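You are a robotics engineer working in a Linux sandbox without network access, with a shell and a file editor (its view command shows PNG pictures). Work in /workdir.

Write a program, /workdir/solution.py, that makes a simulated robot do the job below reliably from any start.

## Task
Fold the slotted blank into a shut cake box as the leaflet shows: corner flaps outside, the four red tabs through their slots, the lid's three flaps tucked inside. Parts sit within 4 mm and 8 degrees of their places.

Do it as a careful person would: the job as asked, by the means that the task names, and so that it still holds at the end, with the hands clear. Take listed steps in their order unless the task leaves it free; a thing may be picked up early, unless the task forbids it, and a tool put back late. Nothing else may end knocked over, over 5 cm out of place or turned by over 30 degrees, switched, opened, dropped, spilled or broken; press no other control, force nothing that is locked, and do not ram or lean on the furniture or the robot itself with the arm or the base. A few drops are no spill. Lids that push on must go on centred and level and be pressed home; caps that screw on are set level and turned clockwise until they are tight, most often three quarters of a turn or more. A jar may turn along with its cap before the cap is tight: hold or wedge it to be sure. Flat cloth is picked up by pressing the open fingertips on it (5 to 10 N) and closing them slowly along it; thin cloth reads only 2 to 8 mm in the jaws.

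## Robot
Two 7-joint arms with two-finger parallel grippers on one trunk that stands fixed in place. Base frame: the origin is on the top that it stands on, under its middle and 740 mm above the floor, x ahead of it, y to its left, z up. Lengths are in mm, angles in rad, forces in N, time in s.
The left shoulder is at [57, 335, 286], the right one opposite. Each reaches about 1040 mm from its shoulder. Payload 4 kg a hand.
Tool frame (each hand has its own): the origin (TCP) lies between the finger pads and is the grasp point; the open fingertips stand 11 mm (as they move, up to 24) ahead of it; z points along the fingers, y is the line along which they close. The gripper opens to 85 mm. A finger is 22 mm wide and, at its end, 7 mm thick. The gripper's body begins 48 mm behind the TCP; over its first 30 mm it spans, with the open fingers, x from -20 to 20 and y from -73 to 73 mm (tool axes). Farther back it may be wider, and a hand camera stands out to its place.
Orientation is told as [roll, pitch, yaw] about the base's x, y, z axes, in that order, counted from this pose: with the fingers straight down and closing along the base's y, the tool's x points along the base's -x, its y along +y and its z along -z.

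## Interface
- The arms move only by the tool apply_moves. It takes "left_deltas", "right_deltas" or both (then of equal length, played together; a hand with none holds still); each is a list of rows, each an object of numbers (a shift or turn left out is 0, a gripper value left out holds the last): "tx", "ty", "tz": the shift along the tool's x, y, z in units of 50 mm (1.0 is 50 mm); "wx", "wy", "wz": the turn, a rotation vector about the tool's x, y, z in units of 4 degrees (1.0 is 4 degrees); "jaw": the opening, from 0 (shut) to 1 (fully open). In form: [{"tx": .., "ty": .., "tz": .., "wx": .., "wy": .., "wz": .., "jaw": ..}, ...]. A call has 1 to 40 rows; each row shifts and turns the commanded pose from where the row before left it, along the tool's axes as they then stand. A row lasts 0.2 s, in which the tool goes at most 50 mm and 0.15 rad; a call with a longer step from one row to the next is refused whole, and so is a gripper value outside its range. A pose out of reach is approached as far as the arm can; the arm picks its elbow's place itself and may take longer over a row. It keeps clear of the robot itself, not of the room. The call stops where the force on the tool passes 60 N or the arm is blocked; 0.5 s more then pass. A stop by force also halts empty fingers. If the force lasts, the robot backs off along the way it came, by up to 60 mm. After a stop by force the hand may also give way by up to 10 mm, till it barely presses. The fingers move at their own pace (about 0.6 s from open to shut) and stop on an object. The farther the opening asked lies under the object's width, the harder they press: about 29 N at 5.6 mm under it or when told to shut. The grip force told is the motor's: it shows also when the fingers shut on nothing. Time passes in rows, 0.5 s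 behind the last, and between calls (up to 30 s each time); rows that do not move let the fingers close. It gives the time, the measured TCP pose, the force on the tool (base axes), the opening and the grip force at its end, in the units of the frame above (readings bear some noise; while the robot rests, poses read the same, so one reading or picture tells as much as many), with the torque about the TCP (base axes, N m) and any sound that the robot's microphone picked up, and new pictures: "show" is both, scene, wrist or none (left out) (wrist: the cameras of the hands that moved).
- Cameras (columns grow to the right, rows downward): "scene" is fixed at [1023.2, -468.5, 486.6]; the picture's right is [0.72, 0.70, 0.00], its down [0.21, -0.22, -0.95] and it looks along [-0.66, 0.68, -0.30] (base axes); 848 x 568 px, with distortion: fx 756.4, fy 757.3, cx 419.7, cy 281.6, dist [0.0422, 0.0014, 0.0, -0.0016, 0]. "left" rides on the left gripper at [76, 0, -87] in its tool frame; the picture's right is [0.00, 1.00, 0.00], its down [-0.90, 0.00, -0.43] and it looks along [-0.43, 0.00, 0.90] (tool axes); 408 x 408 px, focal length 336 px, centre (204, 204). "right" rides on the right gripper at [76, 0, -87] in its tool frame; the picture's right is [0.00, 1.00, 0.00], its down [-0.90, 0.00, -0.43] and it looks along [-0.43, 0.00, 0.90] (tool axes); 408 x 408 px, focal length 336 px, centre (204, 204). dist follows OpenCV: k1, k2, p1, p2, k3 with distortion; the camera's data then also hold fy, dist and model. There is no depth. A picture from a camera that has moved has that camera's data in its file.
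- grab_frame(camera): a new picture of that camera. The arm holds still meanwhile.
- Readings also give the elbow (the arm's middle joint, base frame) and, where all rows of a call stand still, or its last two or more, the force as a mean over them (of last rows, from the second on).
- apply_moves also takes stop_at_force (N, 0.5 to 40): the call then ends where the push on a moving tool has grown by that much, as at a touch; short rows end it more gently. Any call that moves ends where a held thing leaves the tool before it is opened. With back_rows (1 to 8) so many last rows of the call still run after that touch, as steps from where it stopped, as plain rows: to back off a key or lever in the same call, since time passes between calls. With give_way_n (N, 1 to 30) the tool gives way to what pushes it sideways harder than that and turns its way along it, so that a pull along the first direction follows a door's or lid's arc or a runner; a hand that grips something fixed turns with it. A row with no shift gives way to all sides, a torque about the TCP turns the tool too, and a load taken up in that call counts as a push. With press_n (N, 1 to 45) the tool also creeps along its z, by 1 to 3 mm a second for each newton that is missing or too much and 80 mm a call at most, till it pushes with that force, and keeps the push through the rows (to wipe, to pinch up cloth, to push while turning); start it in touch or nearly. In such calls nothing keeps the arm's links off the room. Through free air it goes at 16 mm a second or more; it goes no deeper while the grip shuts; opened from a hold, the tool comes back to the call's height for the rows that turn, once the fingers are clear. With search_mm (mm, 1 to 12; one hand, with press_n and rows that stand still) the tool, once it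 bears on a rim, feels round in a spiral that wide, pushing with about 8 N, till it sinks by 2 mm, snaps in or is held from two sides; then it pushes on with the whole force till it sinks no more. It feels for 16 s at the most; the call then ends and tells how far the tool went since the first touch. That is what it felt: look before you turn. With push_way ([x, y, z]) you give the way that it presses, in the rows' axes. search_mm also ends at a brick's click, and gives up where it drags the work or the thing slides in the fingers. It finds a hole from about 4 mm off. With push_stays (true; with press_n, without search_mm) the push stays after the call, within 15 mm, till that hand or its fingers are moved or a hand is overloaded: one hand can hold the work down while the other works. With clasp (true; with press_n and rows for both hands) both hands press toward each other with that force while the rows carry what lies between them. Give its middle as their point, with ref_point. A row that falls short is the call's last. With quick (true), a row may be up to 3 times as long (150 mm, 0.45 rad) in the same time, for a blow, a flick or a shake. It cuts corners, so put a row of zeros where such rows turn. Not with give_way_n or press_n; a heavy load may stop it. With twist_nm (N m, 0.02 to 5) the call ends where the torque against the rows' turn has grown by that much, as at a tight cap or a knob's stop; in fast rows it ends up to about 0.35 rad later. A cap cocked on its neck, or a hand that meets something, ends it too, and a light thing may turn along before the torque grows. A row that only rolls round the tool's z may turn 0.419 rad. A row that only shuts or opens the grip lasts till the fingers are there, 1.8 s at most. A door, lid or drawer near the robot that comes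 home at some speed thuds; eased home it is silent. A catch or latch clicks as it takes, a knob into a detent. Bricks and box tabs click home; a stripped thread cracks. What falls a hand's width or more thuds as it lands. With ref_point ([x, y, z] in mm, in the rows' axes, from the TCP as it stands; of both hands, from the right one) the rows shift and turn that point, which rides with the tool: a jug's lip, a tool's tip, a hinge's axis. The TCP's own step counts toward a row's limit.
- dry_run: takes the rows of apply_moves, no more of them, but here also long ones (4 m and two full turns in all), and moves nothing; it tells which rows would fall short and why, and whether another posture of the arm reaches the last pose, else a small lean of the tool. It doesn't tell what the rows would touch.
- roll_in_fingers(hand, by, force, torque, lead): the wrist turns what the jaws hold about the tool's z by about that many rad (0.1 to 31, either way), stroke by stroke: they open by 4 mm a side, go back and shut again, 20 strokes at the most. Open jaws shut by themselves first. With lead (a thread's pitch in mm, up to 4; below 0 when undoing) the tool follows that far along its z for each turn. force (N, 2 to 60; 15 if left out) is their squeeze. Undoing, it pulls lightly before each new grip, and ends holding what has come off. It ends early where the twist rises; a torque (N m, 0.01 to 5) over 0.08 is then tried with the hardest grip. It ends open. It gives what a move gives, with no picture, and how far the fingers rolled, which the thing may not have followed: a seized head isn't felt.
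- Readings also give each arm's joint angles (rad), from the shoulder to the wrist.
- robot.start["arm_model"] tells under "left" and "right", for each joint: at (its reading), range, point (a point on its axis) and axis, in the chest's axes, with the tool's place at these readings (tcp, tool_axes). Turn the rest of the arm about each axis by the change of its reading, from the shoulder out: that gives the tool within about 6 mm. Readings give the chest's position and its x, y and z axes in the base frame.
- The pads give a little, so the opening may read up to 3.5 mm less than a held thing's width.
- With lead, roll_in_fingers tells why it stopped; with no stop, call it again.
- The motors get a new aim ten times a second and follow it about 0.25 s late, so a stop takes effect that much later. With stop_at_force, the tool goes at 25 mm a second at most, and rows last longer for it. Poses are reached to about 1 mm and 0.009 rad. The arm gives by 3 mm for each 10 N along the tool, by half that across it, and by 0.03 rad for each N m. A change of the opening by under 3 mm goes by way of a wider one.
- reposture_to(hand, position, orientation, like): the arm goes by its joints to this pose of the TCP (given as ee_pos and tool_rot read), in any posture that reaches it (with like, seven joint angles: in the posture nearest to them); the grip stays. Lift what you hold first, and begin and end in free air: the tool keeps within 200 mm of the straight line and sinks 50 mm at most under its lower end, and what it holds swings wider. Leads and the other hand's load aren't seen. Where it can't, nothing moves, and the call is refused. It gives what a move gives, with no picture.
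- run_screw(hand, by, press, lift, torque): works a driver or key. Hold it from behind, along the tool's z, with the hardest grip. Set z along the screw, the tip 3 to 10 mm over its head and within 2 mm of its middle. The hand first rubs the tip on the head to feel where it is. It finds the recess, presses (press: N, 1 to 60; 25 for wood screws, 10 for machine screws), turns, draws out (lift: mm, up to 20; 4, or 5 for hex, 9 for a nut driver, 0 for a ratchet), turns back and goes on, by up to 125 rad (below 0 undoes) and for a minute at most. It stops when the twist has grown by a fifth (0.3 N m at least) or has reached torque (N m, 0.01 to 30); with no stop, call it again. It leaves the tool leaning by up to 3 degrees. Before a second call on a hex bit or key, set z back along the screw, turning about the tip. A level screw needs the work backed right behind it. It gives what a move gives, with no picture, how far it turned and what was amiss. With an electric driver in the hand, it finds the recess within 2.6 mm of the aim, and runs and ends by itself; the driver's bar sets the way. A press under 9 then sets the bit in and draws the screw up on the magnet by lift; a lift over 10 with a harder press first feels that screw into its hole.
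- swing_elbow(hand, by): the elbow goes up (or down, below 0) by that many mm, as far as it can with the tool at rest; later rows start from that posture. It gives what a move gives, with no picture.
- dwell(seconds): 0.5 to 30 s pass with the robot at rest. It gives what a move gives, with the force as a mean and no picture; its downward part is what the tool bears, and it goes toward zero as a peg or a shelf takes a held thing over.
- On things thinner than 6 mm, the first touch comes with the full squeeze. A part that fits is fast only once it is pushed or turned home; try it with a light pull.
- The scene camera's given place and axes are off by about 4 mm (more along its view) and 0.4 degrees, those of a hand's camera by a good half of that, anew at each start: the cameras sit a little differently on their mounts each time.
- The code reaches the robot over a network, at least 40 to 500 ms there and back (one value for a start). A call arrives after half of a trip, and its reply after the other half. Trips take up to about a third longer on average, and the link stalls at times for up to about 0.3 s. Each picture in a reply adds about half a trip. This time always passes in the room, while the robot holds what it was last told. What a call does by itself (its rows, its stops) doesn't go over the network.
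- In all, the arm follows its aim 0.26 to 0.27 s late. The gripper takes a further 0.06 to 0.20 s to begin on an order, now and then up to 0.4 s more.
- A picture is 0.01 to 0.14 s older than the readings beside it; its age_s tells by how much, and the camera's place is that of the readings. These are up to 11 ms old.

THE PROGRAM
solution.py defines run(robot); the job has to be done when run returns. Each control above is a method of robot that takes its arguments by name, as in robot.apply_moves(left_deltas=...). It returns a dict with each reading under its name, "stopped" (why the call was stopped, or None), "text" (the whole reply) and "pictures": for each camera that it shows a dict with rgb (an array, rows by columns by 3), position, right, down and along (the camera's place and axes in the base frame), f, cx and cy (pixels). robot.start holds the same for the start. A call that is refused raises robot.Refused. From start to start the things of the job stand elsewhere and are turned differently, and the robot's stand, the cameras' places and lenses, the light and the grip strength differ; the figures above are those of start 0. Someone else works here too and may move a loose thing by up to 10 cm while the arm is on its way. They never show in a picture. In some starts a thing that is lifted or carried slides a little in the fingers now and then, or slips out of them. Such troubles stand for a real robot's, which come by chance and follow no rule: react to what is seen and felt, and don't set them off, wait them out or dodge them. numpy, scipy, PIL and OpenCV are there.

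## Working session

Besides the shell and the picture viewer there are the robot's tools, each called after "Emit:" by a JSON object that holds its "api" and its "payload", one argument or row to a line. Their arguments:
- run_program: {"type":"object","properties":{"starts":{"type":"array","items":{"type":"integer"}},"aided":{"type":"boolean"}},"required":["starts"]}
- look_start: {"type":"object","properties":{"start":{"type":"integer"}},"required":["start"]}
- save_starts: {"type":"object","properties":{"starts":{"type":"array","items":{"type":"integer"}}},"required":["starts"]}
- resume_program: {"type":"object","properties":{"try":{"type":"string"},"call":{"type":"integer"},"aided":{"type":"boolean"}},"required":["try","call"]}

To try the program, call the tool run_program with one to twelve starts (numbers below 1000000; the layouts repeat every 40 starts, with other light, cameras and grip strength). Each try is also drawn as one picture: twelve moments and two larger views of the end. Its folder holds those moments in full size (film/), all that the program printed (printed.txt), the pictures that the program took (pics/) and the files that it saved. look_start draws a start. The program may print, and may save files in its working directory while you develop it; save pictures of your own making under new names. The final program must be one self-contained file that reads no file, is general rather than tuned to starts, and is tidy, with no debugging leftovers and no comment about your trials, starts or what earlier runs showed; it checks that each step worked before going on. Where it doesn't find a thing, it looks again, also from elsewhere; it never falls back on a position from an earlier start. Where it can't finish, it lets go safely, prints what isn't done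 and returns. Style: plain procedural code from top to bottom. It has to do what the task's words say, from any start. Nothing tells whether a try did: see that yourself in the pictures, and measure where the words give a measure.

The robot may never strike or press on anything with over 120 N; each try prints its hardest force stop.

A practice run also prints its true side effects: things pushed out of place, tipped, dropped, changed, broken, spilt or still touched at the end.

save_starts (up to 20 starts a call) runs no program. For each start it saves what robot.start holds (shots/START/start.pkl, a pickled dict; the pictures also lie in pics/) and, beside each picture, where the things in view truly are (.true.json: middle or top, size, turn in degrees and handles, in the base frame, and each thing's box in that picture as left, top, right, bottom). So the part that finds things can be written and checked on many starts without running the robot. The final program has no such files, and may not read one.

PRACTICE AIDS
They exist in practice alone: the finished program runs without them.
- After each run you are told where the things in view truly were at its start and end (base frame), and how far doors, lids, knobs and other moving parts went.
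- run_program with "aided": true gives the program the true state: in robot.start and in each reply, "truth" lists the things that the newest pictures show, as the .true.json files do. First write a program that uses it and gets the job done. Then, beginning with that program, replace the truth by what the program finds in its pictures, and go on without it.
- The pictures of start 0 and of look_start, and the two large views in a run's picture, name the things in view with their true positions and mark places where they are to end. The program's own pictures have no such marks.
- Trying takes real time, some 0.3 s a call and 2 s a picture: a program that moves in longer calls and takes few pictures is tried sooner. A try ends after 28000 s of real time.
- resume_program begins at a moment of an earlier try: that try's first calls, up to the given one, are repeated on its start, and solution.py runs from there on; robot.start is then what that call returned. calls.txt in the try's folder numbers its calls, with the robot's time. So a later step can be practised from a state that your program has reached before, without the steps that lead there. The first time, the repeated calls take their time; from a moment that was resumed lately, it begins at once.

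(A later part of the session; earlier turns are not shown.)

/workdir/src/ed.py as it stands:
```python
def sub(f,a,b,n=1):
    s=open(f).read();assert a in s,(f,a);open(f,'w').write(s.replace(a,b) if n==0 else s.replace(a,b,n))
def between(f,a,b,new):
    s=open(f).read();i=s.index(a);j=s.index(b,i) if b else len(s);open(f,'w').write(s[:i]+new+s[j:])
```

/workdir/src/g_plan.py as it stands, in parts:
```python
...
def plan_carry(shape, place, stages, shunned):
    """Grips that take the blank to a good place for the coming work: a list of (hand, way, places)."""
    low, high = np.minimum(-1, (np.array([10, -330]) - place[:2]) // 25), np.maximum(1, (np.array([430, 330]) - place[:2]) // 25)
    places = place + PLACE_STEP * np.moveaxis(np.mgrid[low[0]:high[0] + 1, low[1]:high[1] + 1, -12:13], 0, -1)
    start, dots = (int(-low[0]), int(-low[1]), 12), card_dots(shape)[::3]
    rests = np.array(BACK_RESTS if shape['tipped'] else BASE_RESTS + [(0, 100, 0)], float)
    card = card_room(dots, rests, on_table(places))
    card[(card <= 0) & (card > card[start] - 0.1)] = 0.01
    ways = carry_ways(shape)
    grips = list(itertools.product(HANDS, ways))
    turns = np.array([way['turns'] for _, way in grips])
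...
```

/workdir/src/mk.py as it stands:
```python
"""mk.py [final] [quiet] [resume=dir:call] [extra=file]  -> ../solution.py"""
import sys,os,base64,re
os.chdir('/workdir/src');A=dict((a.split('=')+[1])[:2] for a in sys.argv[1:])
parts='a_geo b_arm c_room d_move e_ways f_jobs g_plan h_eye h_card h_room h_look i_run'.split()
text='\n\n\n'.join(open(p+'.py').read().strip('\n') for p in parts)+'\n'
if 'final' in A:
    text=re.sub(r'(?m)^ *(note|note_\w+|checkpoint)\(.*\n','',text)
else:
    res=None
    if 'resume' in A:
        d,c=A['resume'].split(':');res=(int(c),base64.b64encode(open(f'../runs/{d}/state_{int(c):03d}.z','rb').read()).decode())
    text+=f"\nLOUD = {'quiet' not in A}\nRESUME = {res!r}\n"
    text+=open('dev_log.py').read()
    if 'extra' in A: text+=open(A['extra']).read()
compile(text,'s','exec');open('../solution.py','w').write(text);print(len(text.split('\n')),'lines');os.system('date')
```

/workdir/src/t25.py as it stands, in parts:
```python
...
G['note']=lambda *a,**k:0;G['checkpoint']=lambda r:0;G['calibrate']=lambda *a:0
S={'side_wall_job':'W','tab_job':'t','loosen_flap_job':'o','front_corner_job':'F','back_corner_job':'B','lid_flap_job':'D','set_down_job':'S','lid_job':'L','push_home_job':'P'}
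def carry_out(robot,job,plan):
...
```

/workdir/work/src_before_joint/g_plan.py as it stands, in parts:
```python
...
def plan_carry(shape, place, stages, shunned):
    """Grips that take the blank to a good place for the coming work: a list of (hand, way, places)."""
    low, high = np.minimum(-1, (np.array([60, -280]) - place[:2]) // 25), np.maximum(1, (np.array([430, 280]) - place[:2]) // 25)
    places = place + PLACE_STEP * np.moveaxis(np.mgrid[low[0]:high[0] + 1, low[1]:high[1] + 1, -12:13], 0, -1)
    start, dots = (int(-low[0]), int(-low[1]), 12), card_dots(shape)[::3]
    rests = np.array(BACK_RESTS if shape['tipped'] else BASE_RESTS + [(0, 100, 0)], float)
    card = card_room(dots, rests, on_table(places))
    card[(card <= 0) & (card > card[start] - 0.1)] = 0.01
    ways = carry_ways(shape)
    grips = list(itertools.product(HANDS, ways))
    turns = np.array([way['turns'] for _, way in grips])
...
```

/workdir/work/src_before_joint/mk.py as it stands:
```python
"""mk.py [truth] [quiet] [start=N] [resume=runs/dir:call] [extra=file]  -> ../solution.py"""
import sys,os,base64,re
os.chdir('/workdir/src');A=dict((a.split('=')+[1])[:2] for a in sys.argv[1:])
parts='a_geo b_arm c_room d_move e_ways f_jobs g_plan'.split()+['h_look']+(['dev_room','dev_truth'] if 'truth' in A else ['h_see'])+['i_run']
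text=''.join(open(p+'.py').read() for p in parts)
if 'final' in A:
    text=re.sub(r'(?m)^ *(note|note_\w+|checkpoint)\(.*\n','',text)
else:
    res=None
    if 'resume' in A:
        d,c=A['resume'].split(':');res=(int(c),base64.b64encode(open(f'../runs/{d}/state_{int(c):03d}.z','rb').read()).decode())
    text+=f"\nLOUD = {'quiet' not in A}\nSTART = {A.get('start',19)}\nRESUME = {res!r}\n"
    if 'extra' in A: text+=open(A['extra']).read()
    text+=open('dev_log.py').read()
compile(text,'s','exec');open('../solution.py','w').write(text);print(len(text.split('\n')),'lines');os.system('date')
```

```bash
cd /workdir/src; python - <<'E'
from ed import *
sub('g_plan.py',"np.array([60, -280])","np.array([10, -330])")
sub('g_plan.py',"np.array([430, 280])","np.array([430, 330])")
sub('sm',"'lid_job':'L'}","'lid_job':'L','push_home_job':'P'}")
E
export OMP_NUM_THREADS=1; (timeout 500 python t25.py 14 3 7 > ../work/t25a.txt 2>&1 &) ; timeout 500 python t25.py 36 9 2 > ../work/t25b.txt 2>&1; sleep 20; cat ../work/t25a.txt ../work/t25b.txt
```

```text
14 [ -56. -208.  -90.]  carries 13 ~ (103,180,175|2s) W1.0 > (103,130,-35|3s) W1.2 t0.9 > (78,180,-95|3s) t1.3 t1.1 > (103,180,-170|2s) t1.1 o0.7 > (53,130,-95|3s) o0.7 > (103,130,145|2s) F1.0 > (103,155,-125|2s) F1.0 > > (78,130,-5|3s) B0.9 > > (103,305,175|4s) B1.4 D1.0 D1.0 > > (78,-320,-5|2s) D1.1 FAIL no place for the next fold can be reached 71s
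3 [-240. -112.   45.] L carries 5 ~ (231,-347,-139|1s) W1.2 > (231,-372,-124|5s) W1.1 t1.3 t1.3 t1.1 t0.8 o1.3 o1.3 > (281,-397,-169|3s) F0.9 > (281,-322,176|4s) F1.2 > (206,-297,-169|6s) B1.2 B1.1 D1.1 D1.1 D1.1 S1.2 L1.4 53s
36 [-200. -136.   45.] L carries 2 W1.0 > (289,-135,-154|11s) W1.3 t1.5 t1.5 t1.4 t0.8 o1.5 o1.4 F1.4 > (314,-110,-124|10s) F1.0 B1.5 B1.2 D1.3 D1.3 D1.2 S1.2 L1.5 49s
9 [-192. -136.   45.] L carries 4 W0.9 > (309,-353,172|5s) W1.3 t1.4 t1.4 t1.3 t1.2 o1.4 o1.3 > (309,-378,-158|4s) F0.5 > (284,-303,-173|5s) F1.4 B1.1 B1.0 D0.8 D0.8 D0.8 > (359,-328,157|3s) S1.3 L1.3 44s
2 [ 104. -352.   90.]  carries 2 W1.2 > (246,170,-32|8s) W1.4 t1.5 t1.5 t1.4 t1.3 o1.4 o1.4 F1.4 F1.4 > (246,295,-17|8s) B1.3 B1.0 D0.9 D0.9 D0.9 S1.3 L1.3 43s
```

```bash
cd /workdir/src; python mk.py; export OMP_NUM_THREADS=1; nohup python t25.py 1 4 5 6 10 11 12 17 18 19 20 21 22 24 26 27 28 30 31 33 35 38 0 8 13 15 16 23 25 29 32 34 37 39 > ../work/t25c.txt 2>&1 &
```

```text
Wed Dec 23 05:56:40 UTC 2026
2234 lines
```

Emit:
{"api": "run_program", "payload": {
  "starts": [43,47,76,42,53,48],
  "aided": true
}}

```text
start 43: the program ran to its end; ended at 1383 s after 527 calls; force stops 0; side effects: none; picture: runs/045_start43/film.png
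truly, at the start (base frame, mm): sturdy cake box middle [231.0, -322.0, 1.0], turned -139.0 degrees; green staff t-shirt middle [328.0, 176.0, 44.0], its own corners (two of the hem, then the upper outer ends) [[268.0, 104.0, 4.0], [322.0, 197.0, 2.0], [363.0, 28.0, 12.0], [237.0, 170.0, 1.0]], the middle of its top edge [429.0, 232.0, 5.0], 12% lying open; sturdy cake box left dust flap middle [421.0, -406.0, 6.0], turned to 14.0 degrees (shut 90.0, open 0.0); sturdy cake box tuck flap middle [401.0, -515.0, 4.0], turned to 16.0 degrees (shut 90.0, open 0.0); sturdy cake box lid middle [355.0, -463.0, 1.0], turned to -0.0 degrees (shut 90.0, open 0.0); sturdy cake box right dust flap middle [290.0, -521.0, 6.0], turned to 14.0 degrees (shut 90.0, open 0.0); sturdy cake box back left corner flap middle [356.0, -336.0, 3.0], turned to 10.0 degrees (shut 90.0, open 0.0); sturdy cake box back wall middle [293.0, -393.0, 1.0], turned to -0.0 degrees (shut 90.0, open 0.0); sturdy cake box back left tab middle [363.0, -313.0, 8.0], turned to 16.0 degrees (shut 84.0, open 0.0); cake box leaflet middle [501.0, -217.0, 133.0], turned -54.0 degrees; sturdy cake box back right corner flap middle [229.0, -448.0, 3.0], turned to 10.0 degrees (shut 90.0, open 0.0); sturdy cake box left wall middle [308.0, -254.0, 9.0], turned to 14.0 degrees (shut 90.0, open 0.0); sturdy cake box right wall middle [154.0, -390.0, 9.0], turned to 14.0 degrees (shut 90.0, open 0.0); sturdy cake box front left tab middle [258.0, -193.0, 12.0], turned to 16.0 degrees (shut 84.0, open 0.0); sturdy cake box front left corner flap middle [233.0, -197.0, 10.0], turned to 10.0 degrees (shut 90.0, open 0.0); sturdy cake box front wall middle [169.0, -252.0, 8.0], turned to 12.0 degrees (shut 90.0, open 0.0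)
truly, at the end (base frame, mm): sturdy cake box middle [30.0, -190.0, 1.0], turned 107.0 degrees; green staff t-shirt middle [328.0, 176.0, 44.0], its own corners (two of the hem, then the upper outer ends) [[268.0, 104.0, 4.0], [322.0, 197.0, 2.0], [363.0, 28.0, 12.0], [237.0, 170.0, 1.0]], the middle of its top edge [429.0, 232.0, 5.0], 12% lying open; cake box leaflet middle [501.0, -217.0, 133.0], turned -54.0 degrees; sturdy cake box front left tab middle [134.0, -263.0, 14.0], turned to 88.8 degrees (shut 84.0, open 0.0); sturdy cake box front left corner flap middle [143.0, -244.0, 8.0], turned to 7.7 degrees (shut 90.0, open 0.0); sturdy cake box front wall middle [120.0, -163.0, 7.0], turned to 10.3 degrees (shut 90.0, open 0.0); sturdy cake box left wall middle [50.0, -257.0, 35.0], turned to 88.9 degrees (shut 90.0, open 0.0); sturdy cake box front right corner flap middle [94.0, -82.0, 8.0], turned to 5.6 degrees (shut 90.0, open 0.0); sturdy cake box front right tab middle [76.0, -71.0, 13.0], turned to 89.6 degrees (shut 84.0, open 0.0); sturdy cake box right wall middle [10.0, -124.0, 35.0], turned to 89.7 degrees (shut 90.0, open 0.0)
truly, parts that move: sturdy cake box left dust flap turns from 90 (shut) to 0 (open) degrees: 14 at the start, 14 to 14 on the way, 14 at the end; sturdy cake box tuck flap turns from 90 (shut) to 0 (open) degrees: 16 at the start, 16 to 16 on the way, 16 at the end; sturdy cake box lid turns from 90 (shut) to 0 (open) degrees: -0 at the start, -0 to 0.3 on the way, -0 at the end; sturdy cake box right dust flap turns from 90 (shut) to 0 (open) degrees: 14 at the start, 14 to 14 on the way, 14 at the end; sturdy cake box back left corner flap turns from 90 (shut) to 0 (open) degrees: 10 at the start, 5.9 to 81.5 on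 the way, 31 at the end; sturdy cake box back wall turns from 90 (shut) to 0 (open) degrees: -0 at the start, -0.1 to 0.2 on the way, 0 at the end; sturdy cake box back left tab turns from 84 (shut) to 0 (open) degrees: 16 at the start, 16 to 172 on the way, 87.9 at the end; sturdy cake box back right corner flap turns from 90 (shut) to 0 (open) degrees: 10 at the start, 6.9 to 91.4 on the way, 46.4 at the end
Snag: no clear way for the left arm
Not done. Still to be folded: front wall, back wall, lid, tuck flap, left dust flap, front left corner flap, back left corner flap, right dust flap, front right corner flap, back right corner flap.
527 1383 end t0 fw10 bw0 l0 tf16 lw89 ldf16 flcf9 flt95 blcf31 blt97 rw91 rdf15 frcf10 frt93 brcf48 brt78

start 47: the program ran to its end; ended at 1863 s after 598 calls; force stops 0; side effects: none; picture: runs/045_start47/film.png
truly, at the start (base frame, mm): sturdy cake box middle [214.0, -290.0, 1.0], turned 49.0 degrees; green staff t-shirt middle [328.0, 176.0, 44.0], its own corners (two of the hem, then the upper outer ends) [[268.0, 104.0, 4.0], [322.0, 197.0, 2.0], [363.0, 28.0, 12.0], [237.0, 170.0, 1.0]], the middle of its top edge [429.0, 232.0, 5.0], 12% lying open; cake box leaflet middle [590.0, -264.0, 133.0], turned -47.0 degrees; sturdy cake box front wall middle [284.0, -351.0, 8.0], turned to 12.0 degrees (shut 90.0, open 0.0); sturdy cake box front left corner flap middle [227.0, -414.0, 10.0], turned to 10.0 degrees (shut 90.0, open 0.0); sturdy cake box front right corner flap middle [339.0, -287.0, 10.0], turned to 10.0 degrees (shut 90.0, open 0.0)
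truly, at the end (base frame, mm): sturdy cake box middle [223.0, -239.0, 1.0], turned 20.0 degrees; sturdy cake box lid middle [222.0, -238.0, 67.0], turned to 90.6 degrees (shut 90.0, open 0.0); green staff t-shirt middle [328.0, 176.0, 44.0], its own corners (two of the hem, then the upper outer ends) [[268.0, 104.0, 4.0], [322.0, 197.0, 2.0], [363.0, 28.0, 12.0], [237.0, 170.0, 1.0]], the middle of its top edge [429.0, 232.0, 5.0], 12% lying open; sturdy cake box tuck flap middle [243.0, -295.0, 55.0], turned to 89.2 degrees (shut 90.0, open 0.0); sturdy cake box right dust flap middle [283.0, -216.0, 46.0], turned to 95.7 degrees (shut 90.0, open 0.0); sturdy cake box front right corner flap middle [306.0, -258.0, 33.0], turned to 87.9 degrees (shut 90.0, open 0.0); sturdy cake box right wall middle [287.0, -215.0, 35.0], turned to 90.1 degrees (shut 90.0, open 0.0); sturdy cake box front wall middle [244.0, -296.0, 34.0], turned to 89.8 degrees (shut 90.0, open 0.0); sturdy cake box front right tab middle [296.0, -245.0, 20.0], turned to 89.3 degrees (shut 84.0, open 0.0); sturdy cake box back right corner flap middle [273.0, -170.0, 33.0], turned to 88.8 degrees (shut 90.0, open 0.0); sturdy cake box back right tab middle [274.0, -187.0, 20.0], turned to 87.5 degrees (shut 84.0, open 0.0); sturdy cake box left dust flap middle [161.0, -260.0, 46.0], turned to 93.8 degrees (shut 90.0, open 0.0); sturdy cake box back wall middle [202.0, -182.0, 34.0], turned to 90.5 degrees (shut 90.0, open 0.0); sturdy cake box front left corner flap middle [172.0, -307.0, 33.0], turned to 87.5 degrees (shut 90.0, open 0.0); sturdy cake box left wall middle [158.0, -262.0, 35.0], turned to 89.9 degrees (shut 90.0, open 0.0); sturdy cake box back left corner flap middle [140.0, -219.0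, 33.0], turned to 88.6 degrees (shut 90.0, open 0.0)
truly, parts that move: sturdy cake box front wall turns from 90 (shut) to 0 (open) degrees: 12 at the start, 4.5 to 90.5 on the way, 89.8 at the end; sturdy cake box front left corner flap turns from 90 (shut) to 0 (open) degrees: 10 at the start, -0.8 to 90.8 on the way, 87.5 at the end; sturdy cake box front right corner flap turns from 90 (shut) to 0 (open) degrees: 10 at the start, -0.8 to 90.8 on the way, 87.9 at the end; sturdy cake box front right tab turns from 84 (shut) to 0 (open) degrees: 16 at the start, 16 to 172 on the way, 89.3 at the end; sturdy cake box right wall turns from 90 (shut) to 0 (open) degrees: 14 at the start, 14 to 162.5 on the way, 90.1 at the end; sturdy cake box back right tab turns from 84 (shut) to 0 (open) degrees: 16 at the start, 16 to 171.7 on the way, 87.5 at the end; sturdy cake box back right corner flap turns from 90 (shut) to 0 (open) degrees: 10 at the start, 5.8 to 93.5 on the way, 88.8 at the end; sturdy cake box back wall turns from 90 (shut) to 0 (open) degrees: -0 at the start, -0.1 to 90.6 on the way, 90.5 at the end
Snag: no clear way for the left arm
598 1863 Traceback (most recent call last):
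  File "solution.py", line 2230, in run
    plain['run'](Counted(robot))
    ~~~~~~~~~~~~^^^^^^^^^^^^^^^^
  File "solution.py", line 2064, in run
    fold_box(robot)
    ~~~~~~~~^^^^^^^
  File "solution.py", line 2027, in fold_box
    advance(robot, make, parts, failed)
    ~~~~~~~^^^^^^^^^^^^^^^^^^^^^^^^^^^^
  File "solution.py", line 2007, in advance
    carry_out(robot, jobs[best], plans[best])
    ~~~~~~~~~^^^^^^^^^^^^^^^^^^^^^^^^^^^^^^^^
  File "solution.py", line 1950, in carry_out
    take_stock(robot, [before] * ('tipped' in job['changes']))
    ~~~~~~~~~~^^^^^^^^^^^^^^^^^^^^^^^^^^^^^^^^^^^^^^^^^^^^^^^^
  File "solution.py", line 1866, in take_stock
    survey(robot, [], guesses)
    ~~~~~~^^^^^^^^^^^^^^^^^^^^
  File "solution.py", line 1807, in survey
    map_room(views, fresh * found, hands)
                    ~~~~~~^~~~~~~
TypeError: can't multiply sequence by non-int of type 'numpy.bool'

598 1863 end t0 fw90 bw0 l91 tf0 lw90 ldf91 flcf90 flt93 blcf90 blt82 rw90 rdf6 frcf90 frt72 brcf57 brt83

start 76: the program ran to its end; ended at 1792 s after 526 calls; force stops 0; side effects: none; picture: runs/045_start76/film.png
truly, at the start (base frame, mm): sturdy cake box middle [189.0, -235.0, 1.0], turned 176.0 degrees; green staff t-shirt middle [328.0, 247.0, 44.0], its own corners (two of the hem, then the upper outer ends) [[268.0, 175.0, 4.0], [322.0, 268.0, 2.0], [363.0, 99.0, 12.0], [237.0, 240.0, 1.0]], the middle of its top edge [429.0, 302.0, 5.0], 12% lying open; sturdy cake box left dust flap middle [263.0, -429.0, 6.0], turned to 14.0 degrees (shut 90.0, open 0.0); sturdy cake box tuck flap middle [172.0, -492.0, 4.0], turned to 16.0 degrees (shut 90.0, open 0.0); sturdy cake box back left tab middle [289.0, -322.0, 8.0], turned to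 16.0 degrees (shut 84.0, open 0.0); sturdy cake box back left corner flap middle [267.0, -334.0, 3.0], turned to 10.0 degrees (shut 90.0, open 0.0); sturdy cake box lid middle [177.0, -423.0, 1.0], turned to -0.0 degrees (shut 90.0, open 0.0)
truly, at the end (base frame, mm): sturdy cake box lid middle [251.0, -288.0, 66.0], turned to 91.1 degrees (shut 90.0, open 0.0); sturdy cake box left dust flap middle [301.0, -246.0, 45.0], turned to 93.6 degrees (shut 90.0, open 0.0); green staff t-shirt middle [328.0, 247.0, 44.0], its own corners (two of the hem, then the upper outer ends) [[268.0, 175.0, 4.0], [322.0, 268.0, 2.0], [363.0, 99.0, 12.0], [237.0, 240.0, 1.0]], the middle of its top edge [429.0, 302.0, 5.0], 12% lying open; sturdy cake box left wall middle [304.0, -243.0, 35.0], turned to 90.1 degrees (shut 90.0, open 0.0); sturdy cake box tuck flap middle [212.0, -242.0, 54.0], turned to 88.2 degrees (shut 90.0, open 0.0); sturdy cake box front left corner flap middle [275.0, -205.0, 33.0], turned to 88.3 degrees (shut 90.0, open 0.0); sturdy cake box back wall middle [290.0, -334.0, 34.0], turned to 90.5 degrees (shut 90.0, open 0.0); sturdy cake box front left tab middle [281.0, -221.0, 21.0], turned to 89.9 degrees (shut 84.0, open 0.0); sturdy cake box front wall middle [211.0, -240.0, 34.0], turned to 88.4 degrees (shut 90.0, open 0.0); sturdy cake box right wall middle [199.0, -331.0, 35.0], turned to 91.0 degrees (shut 90.0, open 0.0); sturdy cake box front right corner flap middle [166.0, -297.0, 33.0], turned to 88.9 degrees (shut 90.0, open 0.0); cake box leaflet middle [581.0, -165.0, 133.0], turned -37.0 degrees
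truly, parts that move: sturdy cake box left dust flap turns from 90 (shut) to 0 (open) degrees: 14 at the start, 14 to 160.1 on the way, 93.6 at the end; sturdy cake box tuck flap turns from 90 (shut) to 0 (open) degrees: 16 at the start, 16 to 157.6 on the way, 88.2 at the end; sturdy cake box back left tab turns from 84 (shut) to 0 (open) degrees: 16 at the start, 16 to 171.1 on the way, 87.8 at the end; sturdy cake box back left corner flap turns from 90 (shut) to 0 (open) degrees: 10 at the start, 4.5 to 97 on the way, 89.1 at the end; sturdy cake box lid turns from 90 (shut) to 0 (open) degrees: -0 at the start, -0.1 to 91.1 on the way, 91.1 at the end; sturdy cake box left wall turns from 90 (shut) to 0 (open) degrees: 14 at the start, 14 to 162.7 on the way, 90.1 at the end; sturdy cake box front left tab turns from 84 (shut) to 0 (open) degrees: 16 at the start, 16 to 172 on the way, 89.9 at the end; sturdy cake box front left corner flap turns from 90 (shut) to 0 (open) degrees: 10 at the start, -0.6 to 90.8 on the way, 88.3 at the end
Snag: the left hand was stopped: stopped in row 20 (left hand): the arm was blocked (arm near the robot's body); the commanded pose is now the measured one
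Snag: the left hand was stopped: stopped in row 3 (left hand): the arm was blocked (arm near the robot's body); the commanded pose is now the measured one
526 1792 Traceback (most recent call last):
  File "solution.py", line 2230, in run
    plain['run'](Counted(robot))
    ~~~~~~~~~~~~^^^^^^^^^^^^^^^^
  File "solution.py", line 2064, in run
    fold_box(robot)
    ~~~~~~~~^^^^^^^
  File "solution.py", line 2027, in fold_box
    advance(robot, make, parts, failed)
    ~~~~~~~^^^^^^^^^^^^^^^^^^^^^^^^^^^^
  File "solution.py", line 2007, in advance
    carry_out(robot, jobs[best], plans[best])
    ~~~~~~~~~^^^^^^^^^^^^^^^^^^^^^^^^^^^^^^^^
  File "solution.py", line 1950, in carry_out
    take_stock(robot, [before] * ('tipped' in job['changes']))
    ~~~~~~~~~~^^^^^^^^^^^^^^^^^^^^^^^^^^^^^^^^^^^^^^^^^^^^^^^^
  File "solution.py", line 1866, in take_stock
    survey(robot, [], guesses)
    ~~~~~~^^^^^^^^^^^^^^^^^^^^
  File "solution.py", line 1807, in survey
    map_room(views, fresh * found, hands)
                    ~~~~~~^~~~~~~
TypeError: can't multiply sequence by non-int of type 'numpy.bool'

526 1792 end t0 fw90 bw0 l91 tf0 lw93 ldf3 flcf90 flt73 blcf90 blt81 rw91 rdf96 frcf90 frt90 brcf90 brt87

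start 42: the program ran to its end; ended at 1491 s after 477 calls; force stops 0; side effects: none; picture: runs/045_start42/film.png
truly, at the start (base frame, mm): sturdy cake box middle [221.0, 45.0, 1.0], turned 13.0 degrees; cake box leaflet middle [492.0, -159.0, 133.0], turned -97.0 degrees; sturdy cake box front right tab middle [342.0, -7.0, 12.0], turned to 16.0 degrees (shut 84.0, open 0.0); sturdy cake box front right corner flap middle [324.0, -25.0, 10.0], turned to 10.0 degrees (shut 90.0, open 0.0); sturdy cake box right dust flap middle [262.0, 248.0, 6.0], turned to 14.0 degrees (shut 90.0, open 0.0); sturdy cake box back right tab middle [305.0, 147.0, 8.0], turned to 16.0 degrees (shut 84.0, open 0.0); sturdy cake box back right corner flap middle [282.0, 155.0, 3.0], turned to 10.0 degrees (shut 90.0, open 0.0); sturdy cake box front wall middle [242.0, -46.0, 8.0], turned to 12.0 degrees (shut 90.0, open 0.0); green staff t-shirt middle [607.0, 243.0, 44.0], its own corners (two of the hem, then the upper outer ends) [[513.0, 234.0, 4.0], [617.0, 261.0, 2.0], [526.0, 114.0, 12.0], [538.0, 302.0, 1.0]], the middle of its top edge [717.0, 210.0, 5.0], 12% lying open; sturdy cake box right wall middle [320.0, 68.0, 9.0], turned to 14.0 degrees (shut 90.0, open 0.0); sturdy cake box lid middle [178.0, 228.0, 1.0], turned to -0.0 degrees (shut 90.0, open 0.0); sturdy cake box back wall middle [199.0, 137.0, 1.0], turned to -0.0 degrees (shut 90.0, open 0.0); sturdy cake box front left corner flap middle [159.0, -64.0, 10.0], turned to 10.0 degrees (shut 90.0, open 0.0); sturdy cake box front left tab middle [136.0, -56.0, 12.0], turned to 16.0 degrees (shut 84.0, open 0.0); sturdy cake box back left corner flap middle [117.0, 116.0, 3.0], turned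 to 10.0 degrees (shut 90.0, open 0.0); sturdy cake box back left tab middle [100.0, 99.0, 8.0], turned to 16.0 degrees (shut 84.0, open 0.0)
truly, at the end (base frame, mm): sturdy cake box middle [196.0, 69.0, 1.0], turned -14.0 degrees; cake box leaflet middle [492.0, -159.0, 133.0], turned -97.0 degrees; sturdy cake box back right corner flap middle [276.0, 97.0, 33.0], turned to 89.4 degrees (shut 90.0, open 0.0); sturdy cake box back wall middle [210.0, 128.0, 34.0], turned to 90.5 degrees (shut 90.0, open 0.0); sturdy cake box lid middle [196.0, 69.0, 68.0], turned to 89.3 degrees (shut 90.0, open 0.0); sturdy cake box right dust flap middle [259.0, 54.0, 47.0], turned to 94.0 degrees (shut 90.0, open 0.0); sturdy cake box right wall middle [263.0, 53.0, 35.0], turned to 90.1 degrees (shut 90.0, open 0.0); sturdy cake box back left corner flap middle [138.0, 131.0, 33.0], turned to 89.1 degrees (shut 90.0, open 0.0); sturdy cake box left dust flap middle [133.0, 85.0, 47.0], turned to 94.3 degrees (shut 90.0, open 0.0); sturdy cake box left wall middle [129.0, 86.0, 35.0], turned to 89.9 degrees (shut 90.0, open 0.0); sturdy cake box front right tab middle [252.0, 23.0, 20.0], turned to 89.0 degrees (shut 84.0, open 0.0); sturdy cake box front right corner flap middle [254.0, 6.0, 33.0], turned to 88.6 degrees (shut 90.0, open 0.0); green staff t-shirt middle [607.0, 243.0, 44.0], its own corners (two of the hem, then the upper outer ends) [[513.0, 234.0, 4.0], [617.0, 261.0, 2.0], [526.0, 114.0, 12.0], [538.0, 302.0, 1.0]], the middle of its top edge [717.0, 210.0, 5.0], 12% lying open; sturdy cake box front wall middle [181.0, 10.0, 34.0], turned to 89.8 degrees (shut 90.0, open 0.0); sturdy cake box front left tab middle [124.0, 55.0, 20.0], turned to 88.8 degrees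 (shut 84.0, open 0.0); sturdy cake box front left corner flap middle [115.0, 41.0, 33.0], turned to 88.3 degrees (shut 90.0, open 0.0)
truly, parts that move: sturdy cake box front right tab turns from 84 (shut) to 0 (open) degrees: 16 at the start, 16 to 172 on the way, 89 at the end; sturdy cake box front right corner flap turns from 90 (shut) to 0 (open) degrees: 10 at the start, -0 to 90.8 on the way, 88.6 at the end; sturdy cake box right dust flap turns from 90 (shut) to 0 (open) degrees: 14 at the start, 14 to 160.8 on the way, 94 at the end; sturdy cake box back right tab turns from 84 (shut) to 0 (open) degrees: 16 at the start, 16 to 170.5 on the way, 86.6 at the end; sturdy cake box back right corner flap turns from 90 (shut) to 0 (open) degrees: 10 at the start, 6.6 to 95.2 on the way, 89.4 at the end; sturdy cake box front wall turns from 90 (shut) to 0 (open) degrees: 12 at the start, 8.6 to 90.5 on the way, 89.8 at the end; sturdy cake box right wall turns from 90 (shut) to 0 (open) degrees: 14 at the start, 14 to 165.4 on the way, 90.1 at the end; sturdy cake box lid turns from 90 (shut) to 0 (open) degrees: -0 at the start, -0.2 to 89.3 on the way, 89.3 at the end
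The box is folded and shut.
477 1491 end t0 fw90 bw90 l92 tf85 lw89 ldf93 flcf90 flt76 blcf90 blt83 rw90 rdf96 frcf90 frt82 brcf90 brt82

start 53: the program ran to its end; ended at 1583 s after 414 calls; force stops 0; side effects: none; picture: runs/045_start53/film.png
truly, at the start (base frame, mm): sturdy cake box middle [133.0, -26.0, 1.0], turned 79.0 degrees; sturdy cake box front right corner flap middle [240.0, 38.0, 10.0], turned to 10.0 degrees (shut 90.0, open 0.0); sturdy cake box front left corner flap middle [206.0, -128.0, 10.0], turned to 10.0 degrees (shut 90.0, open 0.0); sturdy cake box front right tab middle [230.0, 61.0, 12.0], turned to 16.0 degrees (shut 84.0, open 0.0); sturdy cake box front left tab middle [189.0, -145.0, 12.0], turned to 16.0 degrees (shut 84.0, open 0.0); sturdy cake box front wall middle [224.0, -45.0, 8.0], turned to 12.0 degrees (shut 90.0, open 0.0)
truly, at the end (base frame, mm): sturdy cake box lid middle [197.0, 142.0, 66.0], turned to 90.8 degrees (shut 90.0, open 0.0); sturdy cake box back right corner flap middle [281.0, 153.0, 33.0], turned to 89.6 degrees (shut 90.0, open 0.0); sturdy cake box back right tab middle [269.0, 140.0, 20.0], turned to 85.7 degrees (shut 84.0, open 0.0); sturdy cake box right wall middle [259.0, 112.0, 35.0], turned to 90.6 degrees (shut 90.0, open 0.0); sturdy cake box tuck flap middle [171.0, 87.0, 55.0], turned to 86.9 degrees (shut 90.0, open 0.0); sturdy cake box left wall middle [135.0, 172.0, 35.0], turned to 89.9 degrees (shut 90.0, open 0.0); sturdy cake box front right corner flap middle [240.0, 68.0, 33.0], turned to 88.7 degrees (shut 90.0, open 0.0); sturdy cake box front wall middle [170.0, 86.0, 34.0], turned to 89.0 degrees (shut 90.0, open 0.0)
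truly, parts that move: sturdy cake box front right corner flap turns from 90 (shut) to 0 (open) degrees: 10 at the start, -0.8 to 90.9 on the way, 88.7 at the end; sturdy cake box front left corner flap turns from 90 (shut) to 0 (open) degrees: 10 at the start, -0.9 to 90.8 on the way, 88.8 at the end; sturdy cake box front right tab turns from 84 (shut) to 0 (open) degrees: 16 at the start, 16 to 172 on the way, 89.3 at the end; sturdy cake box front left tab turns from 84 (shut) to 0 (open) degrees: 16 at the start, 16 to 172 on the way, 89.9 at the end; sturdy cake box front wall turns from 90 (shut) to 0 (open) degrees: 12 at the start, 9.5 to 90.5 on the way, 89 at the end; sturdy cake box right wall turns from 90 (shut) to 0 (open) degrees: 14 at the start, 14 to 162.7 on the way, 90.6 at the end; sturdy cake box back right tab turns from 84 (shut) to 0 (open) degrees: 16 at the start, 16 to 167.2 on the way, 85.7 at the end; sturdy cake box left wall turns from 90 (shut) to 0 (open) degrees: 14 at the start, 14 to 164.2 on the way, 89.9 at the end
414 1582 Traceback (most recent call last):
  File "solution.py", line 2230, in run
    plain['run'](Counted(robot))
    ~~~~~~~~~~~~^^^^^^^^^^^^^^^^
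  File "solution.py", line 2064, in run
    fold_box(robot)
    ~~~~~~~~^^^^^^^
  File "solution.py", line 2027, in fold_box
    advance(robot, make, parts, failed)
    ~~~~~~~^^^^^^^^^^^^^^^^^^^^^^^^^^^^
  File "solution.py", line 2007, in advance
    carry_out(robot, jobs[best], plans[best])
    ~~~~~~~~~^^^^^^^^^^^^^^^^^^^^^^^^^^^^^^^^
  File "solution.py", line 1950, in carry_out
    take_stock(robot, [before] * ('tipped' in job['changes']))
    ~~~~~~~~~~^^^^^^^^^^^^^^^^^^^^^^^^^^^^^^^^^^^^^^^^^^^^^^^^
  File "solution.py", line 1875, in take_stock
    return survey(robot, [], guesses)
  File "solution.py", line 1807, in survey
    map_room(views, fresh * found, hands)
                    ~~~~~~^~~~~~~
TypeError: can't multiply sequence by non-int of type 'numpy.bool'

414 1582 end t0 fw90 bw0 l89 tf0 lw91 ldf94 flcf90 flt86 blcf66 blt86 rw94 rdf21 frcf90 frt83 brcf90 brt81

start 48: the program ran to its end; ended at 1541 s after 418 calls; force stops 0; side effects: none; picture: runs/045_start48/film.png
truly, at the start (base frame, mm): sturdy cake box middle [100.0, 179.0, 1.0], turned -26.0 degrees; sturdy cake box right wall middle [192.0, 133.0, 9.0], turned to 14.0 degrees (shut 90.0, open 0.0); sturdy cake box back right tab middle [231.0, 204.0, 8.0], turned to 16.0 degrees (shut 84.0, open 0.0); sturdy cake box front right tab middle [160.0, 62.0, 12.0], turned to 16.0 degrees (shut 84.0, open 0.0); sturdy cake box tuck flap middle [214.0, 410.0, 4.0], turned to 16.0 degrees (shut 90.0, open 0.0); sturdy cake box back right corner flap middle [218.0, 225.0, 3.0], turned to 10.0 degrees (shut 90.0, open 0.0); sturdy cake box front right corner flap middle [136.0, 59.0, 10.0], turned to 10.0 degrees (shut 90.0, open 0.0); sturdy cake box right dust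 flap middle [262.0, 309.0, 6.0], turned to 14.0 degrees (shut 90.0, open 0.0); sturdy cake box lid middle [184.0, 347.0, 1.0], turned to -0.0 degrees (shut 90.0, open 0.0); sturdy cake box back wall middle [142.0, 263.0, 1.0], turned to -0.0 degrees (shut 90.0, open 0.0); sturdy cake box front wall middle [59.0, 95.0, 8.0], turned to 12.0 degrees (shut 90.0, open 0.0)
truly, at the end (base frame, mm): sturdy cake box front left corner flap middle [289.0, 107.0, 33.0], turned to 89.2 degrees (shut 90.0, open 0.0); sturdy cake box front wall middle [223.0, 137.0, 34.0], turned to 89.8 degrees (shut 90.0, open 0.0); sturdy cake box lid middle [209.0, 77.0, 67.0], turned to 90.0 degrees (shut 90.0, open 0.0); sturdy cake box left wall middle [276.0, 61.0, 35.0], turned to 90.6 degrees (shut 90.0, open 0.0); sturdy cake box front right corner flap middle [150.0, 139.0, 33.0], turned to 88.7 degrees (shut 90.0, open 0.0); sturdy cake box right dust flap middle [145.0, 91.0, 46.0], turned to 93.7 degrees (shut 90.0, open 0.0); sturdy cake box right wall middle [142.0, 93.0, 35.0], turned to 89.9 degrees (shut 90.0, open 0.0); sturdy cake box back wall middle [195.0, 18.0, 34.0], turned to 90.5 degrees (shut 90.0, open 0.0); sturdy cake box back right corner flap middle [129.0, 48.0, 33.0], turned to 89.6 degrees (shut 90.0, open 0.0)
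truly, parts that move: sturdy cake box right wall turns from 90 (shut) to 0 (open) degrees: 14 at the start, 14 to 163 on the way, 89.9 at the end; sturdy cake box back right tab turns from 84 (shut) to 0 (open) degrees: 16 at the start, 16 to 172 on the way, 88.2 at the end; sturdy cake box front right tab turns from 84 (shut) to 0 (open) degrees: 16 at the start, 16 to 172 on the way, 89.1 at the end; sturdy cake box tuck flap turns from 90 (shut) to 0 (open) degrees: 16 at the start, 16 to 149.9 on the way, 89.5 at the end; sturdy cake box back right corner flap turns from 90 (shut) to 0 (open) degrees: 10 at the start, 3.8 to 99.5 on the way, 89.6 at the end; sturdy cake box front right corner flap turns from 90 (shut) to 0 (open) degrees: 10 at the start, -1.2 to 90.8 on the way, 88.7 at the end; sturdy cake box right dust flap turns from 90 (shut) to 0 (open) degrees: 14 at the start, 14 to 160.6 on the way, 93.7 at the end; sturdy cake box lid turns from 90 (shut) to 0 (open) degrees: -0 at the start, -0.3 to 90 on the way, 90 at the end
418 1540 Traceback (most recent call last):
  File "solution.py", line 2230, in run
    plain['run'](Counted(robot))
    ~~~~~~~~~~~~^^^^^^^^^^^^^^^^
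  File "solution.py", line 2064, in run
    fold_box(robot)
    ~~~~~~~~^^^^^^^
  File "solution.py", line 2027, in fold_box
    advance(robot, make, parts, failed)
    ~~~~~~~^^^^^^^^^^^^^^^^^^^^^^^^^^^^
  File "solution.py", line 2007, in advance
    carry_out(robot, jobs[best], plans[best])
    ~~~~~~~~~^^^^^^^^^^^^^^^^^^^^^^^^^^^^^^^^
  File "solution.py", line 1950, in carry_out
    take_stock(robot, [before] * ('tipped' in job['changes']))
    ~~~~~~~~~~^^^^^^^^^^^^^^^^^^^^^^^^^^^^^^^^^^^^^^^^^^^^^^^^
  File "solution.py", line 1866, in take_stock
    survey(robot, [], guesses)
    ~~~~~~^^^^^^^^^^^^^^^^^^^^
  File "solution.py", line 1807, in survey
    map_room(views, fresh * found, hands)
                    ~~~~~~^~~~~~~
TypeError: can't multiply sequence by non-int of type 'numpy.bool'

418 1540 end t0 fw90 bw0 l91 tf-0 lw93 ldf94 flcf90 flt98 blcf90 blt79 rw89 rdf93 frcf90 frt82 brcf49 brt86
```

```bash
cd /workdir/src; ./sm 045; cat ../work/t25c.txt | cut -c1-260
```

```text
## 045_start42 W46:rw93 > W78:lw92 t99:frt89 t117:blt87 t136:brt87 t155:flt89 o175:blcf48 o204:brcf49 > F234:flcf*91 F260:frcf*91 B285:blcf*91 ~ > B340:brcf*91 D359:tf85 D380:ldf94 D402:rdf94 > S434:(090 L444:l89 {'scan': 7, 'MISFIT': 1, 'look_closer': 5, 'resync': 6} real 1732
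    fw90 bw90 l89 tf90 lw90 ldf94 flcf88 flt89 blcf89 blt87 rw90 rdf94 frcf89 frt89 brcf89 brt87
## 045_start43 ~ W80:lw91 > ~ W132:rw92 t201:frt !220[no clear way for the left arm]16 t222:blt88 t247:frt90 > t305:brt86 t333:flt89 o398:brcf47 o419:blcf8 o439:blcf8 o465:blcf8 o486:blcf10 o507:blcf31 {'scan': 9, 'MISFIT': 2, 'REFUSED': 24, 'look_closer': 1, 'resync': 19} real 1646
    fw10 bw0 l-0 tf16 lw89 ldf14 flcf8 flt89 blcf31 blt88 rw90 rdf14 frcf6 frt90 brcf46 brt86
## 045_start47 W43:rw91 > W75:lw92 t95:frt90 t113:blt87 t132:flt90 > t163:brt88 o183:brcf47 o202:blcf50 > > > > !260[no clear way for the left arm] > F273:flcf*91 > F310:frcf*91 B334:blcf*91 > B398:brcf*91 D420:rdf95 D438:tf85 D457:tf89 > D484:ldf94 D503:rdf96 > S530:(890 L539:l SURVEY TypeError: can't multiply sequence by non-int of type 'numpy.bool' {'scan': 8, 'MISFIT': 6, 'REFUSED': 6, 'resync': 28} real 1925
    fw90 bw90 l0 tf89 lw90 ldf94 flcf88 flt90 blcf89 blt87 rw90 rdf96 frcf88 frt89 brcf89 brt88
## 045_start48 W37:rw91 > W64:lw90 t81:brt88 t96:blt88 t110:frt89 t125:flt90 o139:blcf50 o153:brcf51 > F180:flcf*87 F198:frcf*91 B216:blcf*91 F242:flcf*91 > B267:brcf*91 D286:rdf94 D303:tf85 D319:ldf94 > > S353:(890 L362:l SURVEY TypeError: can't multiply sequence by non-int of type 'numpy.bool' {'scan': 6, 'MISFIT': 4, 'look_closer': 1, 'resync': 16} real 1592
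    fw90 bw90 l0 tf85 lw91 ldf94 flcf89 flt90 blcf89 blt88 rw90 rdf94 frcf89 frt89 brcf90 brt88
## 045_start53 W40:lw92 W58:rw91 t74:flt90 t89:frt90 t103:blt90 t120:brt86 o134:blcf50 > o165:brcf48 F185:frcf*91 > F213:flcf*91 B233:blcf*91 > B268:brcf*91 D284:tf87 D300:rdf95 D316:ldf94 > S341:(890 L350:l SURVEY TypeError: can't multiply sequence by non-int of type 'numpy.bool' {'scan': 5, 'MISFIT': 5, 'look_closer': 4, 'resync': 7} real 1555
    fw90 bw90 l0 tf87 lw90 ldf94 flcf89 flt90 blcf90 blt89 rw91 rdf94 frcf89 frt89 brcf90 brt86
## 045_start76 W45:lw91 > W77:rw93 t97:flt90 t117:brt !126[the left hand was stopped: stopped in row 20 (left hand): th] !127[the left hand was stopped: stopped in row 3 (left hand): the] SURVEY84 > t161:blt88 t182:brt90 t200:frt90 o217:blcf49 o234:brcf48 F251:flcf*91 > F282:frcf*91 B305:blcf*91 > B347:brcf*91 D370:rdf95 D392:tf88 D412:ldf94 S434:(890 L442:l49 L465:l SURVEY TypeError: can't multiply sequence by non-int of type 'numpy.bool' {'scan': 8, 'MISFIT': 6, 'look_closer': 1, 'resync': 6} real 1783
    fw88 bw90 l49 tf70 lw90 ldf94 flcf88 flt90 blcf89 blt88 rw92 rdf98 frcf89 frt89 brcf90 brt89
1 [-288. -168.   46.] L carries 2 W1.1 W1.1 t1.2 t1.1 t1.1 > (262,-171,-158|6s) t1.3 o1.3 o1.2 F1.3 F1.3 > (237,-246,-143|8s) B1.2 B0.8 D1.0 D1.0 D1.0 S1.3 L1.4 36s
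4 [-336. -152.   47.] L carries 1 W1.0 W0.9 t1.0 t1.0 t1.0 t0.9 o1.0 > (268,-268,-163|5s) o1.2 F1.2 F1.1 B1.2 B1.1 D1.0 D1.0 D1.0 S1.3 L1.3 36s
5 [ 128. -360.   91.]  carries 3 W0.6 > (293,135,127|9s) W1.4 t1.4 t1.4 t1.3 t1.2 o1.4 o1.4 F1.3 F1.3 B0.8 > > (268,260,7|8s) B1.4 D1.2 D1.2 D1.2 S1.2 L1.5 41s
6 [-296. -160.   45.] L carries 3 W1.1 W1.1 t1.2 t1.1 t1.1 t0.9 o1.2 o1.1 > (224,-248,-159|7s) F1.2 > (299,-248,141|14s) F1.2 B1.2 B0.9 D0.9 D0.9 > (249,-148,-159|17s) D1.1 S1.3 L1.5 91s
10 [-112. -328.   91.]  carries 2 W1.1 > (277,8,3|33s) W1.3 t1.5 t1.4 t1.2 t1.2 o1.5 o1.5 F1.4 F1.4 B1.1 B1.3 D1.3 D1.2 > (327,283,153|5s) D1.3 S1.3 L1.4 92s
11 [ -96. -368.   90.]  carries 3 W1.0 > (195,63,-57|10s) W1.2 t1.5 t1.5 t1.4 t1.3 o1.5 o1.4 > (220,188,-57|10s) F1.4 > (295,213,-27|11s) F1.4 B1.3 B1.2 D1.1 D1.1 D1.1 S1.3 L1.5 65s
12 [  -8. -344.   90.]  carries 2 W1.2 > (258,152,-39|8s) W1.2 t1.3 t1.3 t1.3 t1.2 o1.3 o1.3 F1.3 F1.2 B1.0 > (333,302,21|8s) B1.4 D1.1 D1.1 D1.1 S1.3 L1.3 37s
17 [ 104. -368.   90.]  carries 1 W0.9 W0.9 t1.0 t1.0 t0.9 > (261,259,-14|14s) t1.4 o1.4 o1.4 F1.4 F1.3 B0.9 B0.8 D1.1 D1.1 D1.1 S1.2 L1.4 46s
18 [   0. -360.   90.]  carries 2 W1.2 W0.8 t1.4 t1.4 t1.1 > (259,-28,-14|9s) t1.5 o1.5 o1.5 F1.5 F1.4 > (259,272,-14|19s) B1.4 B1.0 D1.1 D1.1 D1.1 S1.3 L1.3 57s
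19 [  -8. -376.   86.]  carries 3 W0.7 > (270,113,134|10s) W1.3 t1.4 t1.4 t1.3 t1.3 o1.4 o1.3 F1.2 > (170,188,-91|11s) F1.2 B1.5 B1.4 D1.3 D1.2 D1.0 > (245,113,-16|5s) S1.3 L1.4 56s
20 [  16. -360.   91.]  carries 2 W0.6 > (279,107,144|10s) W1.4 t1.5 t1.4 t1.4 t1.2 o1.5 o1.3 F1.2 > (204,282,-36|11s) F1.3 B1.3 B1.0 D1.1 D1.1 D1.1 S1.2 L1.5 47s
21 [-352. -112.   45.] L carries 2 W1.0 W1.0 t1.1 t1.1 t1.0 t1.0 o1.1 > (272,-348,-176|6s) o1.4 F0.9 > (272,-298,-176|7s) F1.4 B1.2 B0.8 D1.1 D1.1 D1.1 S1.3 L1.3 44s
22 [-296. -104.   46.] L carries 2 W1.3 W1.1 t1.3 t1.3 t1.3 > (294,-346,-155|6s) t1.4 o1.4 o1.3 > (269,-296,-170|4s) F0.8 F1.4 B1.4 B1.0 D1.1 D1.1 D1.1 S1.3 L1.3 38s
24 [  88. -368.   90.]  carries 3 W1.2 > (196,186,-152|8s) W1.2 t1.4 t1.3 t1.3 t1.3 o1.4 o1.4 F1.5 > (221,311,-2|8s) F1.3 > (296,336,-17|12s) B1.1 B1.0 D1.1 D1.1 D1.1 S1.3 L1.5 61s
26 [-192. -360.   90.]  carries 2 W1.0 > (307,-26,175|13s) W1.4 t1.5 t1.4 t1.4 t1.4 o1.5 o1.5 F1.4 F1.4 B0.6 > (382,199,130|12s) B1.4 D1.3 D1.3 D1.1 S1.4 L1.5 54s
27 [-176. -368.   90.]  carries 2 W1.1 W1.1 t1.1 > (295,-53,-11|22s) t1.5 t1.5 t1.2 o1.5 o1.4 F1.5 F1.4 > (370,297,154|11s) B1.3 B1.1 D1.3 D1.3 D1.2 S1.4 L1.4 68s
28 [ -48. -208.   90.]  carries 3 ~ (258,328,-29|2s) W1.4 W1.3 t1.4 t1.4 > (208,203,-29|5s) t1.4 t0.9 o1.4 o1.3 F1.1 F1.3 > (208,303,-14|6s) B1.2 B1.0 D1.0 D1.0 D1.0 S1.2 L1.4 35s
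30 [-304. -160.   45.] L carries 2 W1.1 W1.0 t1.2 t1.1 t1.1 > (361,-211,27|7s) t1.3 o1.3 o1.3 F1.2 F1.2 B1.2 > (336,-136,-153|9s) B1.4 D1.1 D1.1 D1.1 S1.4 L1.4 44s
31 [-112. -360.   90.]  carries 1 W1.0 W0.8 t1.1 t1.1 t1.1 t1.0 o1.1 > (266,220,-34|9s) o1.4 F1.4 F1.4 B1.3 B1.2 D1.1 D1.1 D1.1 S1.4 L1.5 37s
33 [ 120. -360.   92.]  carries 2 ~ (273,268,163|4s) W1.3 W1.3 t1.4 t1.4 t1.4 t1.3 o1.4 o1.4 F1.4 > (173,193,-92|10s) F1.4 B1.5 B1.3 D1.2 D0.9 D0.8 S0.7 L1.5 43s
35 [ 104. -368.   90.]  carries 2 W1.2 > (259,187,-30|8s) W1.2 t1.3 t1.3 t1.2 t1.2 o1.3 o1.3 F1.2 F1.2 > (259,287,-15|12s) B1.3 B1.0 D1.1 D1.1 D1.1 S1.3 L1.3 43s
38 [-304. -104.   44.] L carries 4 W1.3 > (267,-338,-146|8s) W1.4 t1.4 t1.4 t1.4 > (267,-363,169|7s) t1.3 o1.4 o1.3 F1.0 > (317,-288,139|6s) F1.1 > (267,-313,-176|9s) B1.3 B1.2 D1.1 D1.1 D1.1 S1.3 L1.3 64s
0 [-152.  -88.  -89.]  carries 3 W1.0 > (167,7,-94|6s) W1.1 t1.3 t1.3 t1.3 t1.2 o1.3 o1.3 > (242,-143,86|6s) F1.3 F1.3 B1.3 B0.9 > (217,232,-4|8s) D1.1 D1.0 D1.0 S1.2 L1.4 52s
8 [-168.  -88.  -89.]  carries 3 W0.9 > (175,129,-146|8s) W1.3 t1.3 t1.3 t1.3 t1.1 o1.3 o1.3 F0.6 F1.3 > (200,304,-11|6s) B1.2 B1.0 D0.9 D0.9 D0.9 > (200,-46,-176|5s) S1.2 L1.0 55s
13 [  80. -104.  -90.]  carries 4 W0.6 > (158,174,-146|14s) W1.3 t1.3 t1.3 t1.1 t0.9 o1.3 o1.2 > (208,-51,154|4s) F1.3 F1.1 B1.3 > (8,149,-86|5s) B1.2 D1.3 D1.2 D1.1 > (158,-101,-146|3s) S1.2 L0.8 65s
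15 [ -96. -160.  -90.]  carries 8 ~ (119,179,60|1s) W0.7 > (144,129,-165|4s) W1.2 t1.2 t1.1 > (94,179,-90|4s) t1.4 t1.2 o1.3 o1.2 > (144,154,-30|3s) F1.3 F1.2 > (144,129,0|3s) B1.1 > (69,279,-165|6s) B1.4 D1.1 D1.1 > (-6,79,-45|4s) D1.0 > (44,79,-60|3s) S1.2 L
16 [ -40. -104.  -90.]  carries 3 W1.1 W0.9 t1.1 t1.1 > (205,-212,39|5s) t1.1 t1.1 o1.2 o1.1 F1.2 > (205,13,159|5s) F1.3 B1.4 > (30,113,-66|5s) B1.4 D1.1 D1.0 D1.0 S1.2 L0.8 41s
23 [-136.  -96.  -89.]  carries 3 W1.0 W0.9 t1.1 t1.0 t0.9 > (187,-124,-20|5s) t1.2 o1.3 o1.2 F1.4 > (212,-24,175|5s) F1.4 B1.4 > (37,176,-80|8s) B1.4 D1.2 D1.1 D1.0 S1.1 L1.3 45s
25 [ -40. -104.  -90.]  carries 4 W1.1 > (136,115,-68|8s) W1.3 t1.3 t1.2 t1.1 t0.8 o1.3 o1.3 > (211,15,22|6s) F1.3 F1.0 B1.4 > (211,315,172|6s) B1.4 D1.2 D1.2 D0.9 > (186,90,-8|5s) S1.2 L0.7 55s
29 [-144. -112.  -90.]  carries 5 W1.0 > (161,-7,-91|8s) W1.1 t1.3 t1.3 t1.2 t1.2 > (136,118,-136|9s) o1.3 o1.3 F0.8 > (186,93,179|5s) F1.4 B1.4 > (11,168,-76|6s) B1.3 D1.2 D1.1 D1.0 > (136,143,-46|3s) S1.2 L1.3 67s
32 [-16. -96. -90.]  carries 4 W1.0 > (156,66,-61|14s) W1.2 t1.3 t1.3 t1.2 t1.2 o0.8 o0.7 > (231,-184,89|5s) F1.3 F1.1 B1.3 B0.7 > (156,116,-166|8s) D1.3 D1.2 > (206,-284,14|4s) D1.2 S1.2 L1.4 70s
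34 [ -56. -128.  -90.]  carries 5 W1.0 > (149,-76,-115|7s) W1.2 t1.2 t1.2 t1.1 t0.8 > (199,24,5|7s) o1.4 o1.0 F1.3 > (174,-76,-175|9s) F1.3 B1.3 > (199,-351,5|8s) B1.3 D1.2 D1.1 D1.1 > (174,99,-10|3s) S1.2 L1.4 73s
37 [ -48. -104.  -91.]  carries 4 W1.3 W0.9 t1.4 t1.3 t1.2 > (214,-73,175|6s) t1.3 o1.4 o1.0 F1.3 F1.0 B1.3 > (189,-98,-5|13s) B1.5 D1.3 D1.2 > (164,2,-170|7s) D1.2 S0.8 > (170,-144,-135|2s) L1.3 67s
39 [-136. -104.  -90.]  carries 4 W1.0 > (172,-4,-81|5s) W1.2 t1.3 t1.3 t1.2 t1.2 > (197,-204,24|4s) o1.2 o1.2 F1.2 > (197,-4,159|5s) F1.4 B1.4 > (222,-304,24|5s) B1.4 D1.2 D1.1 D1.0 S0.6 L0.8 43s
```

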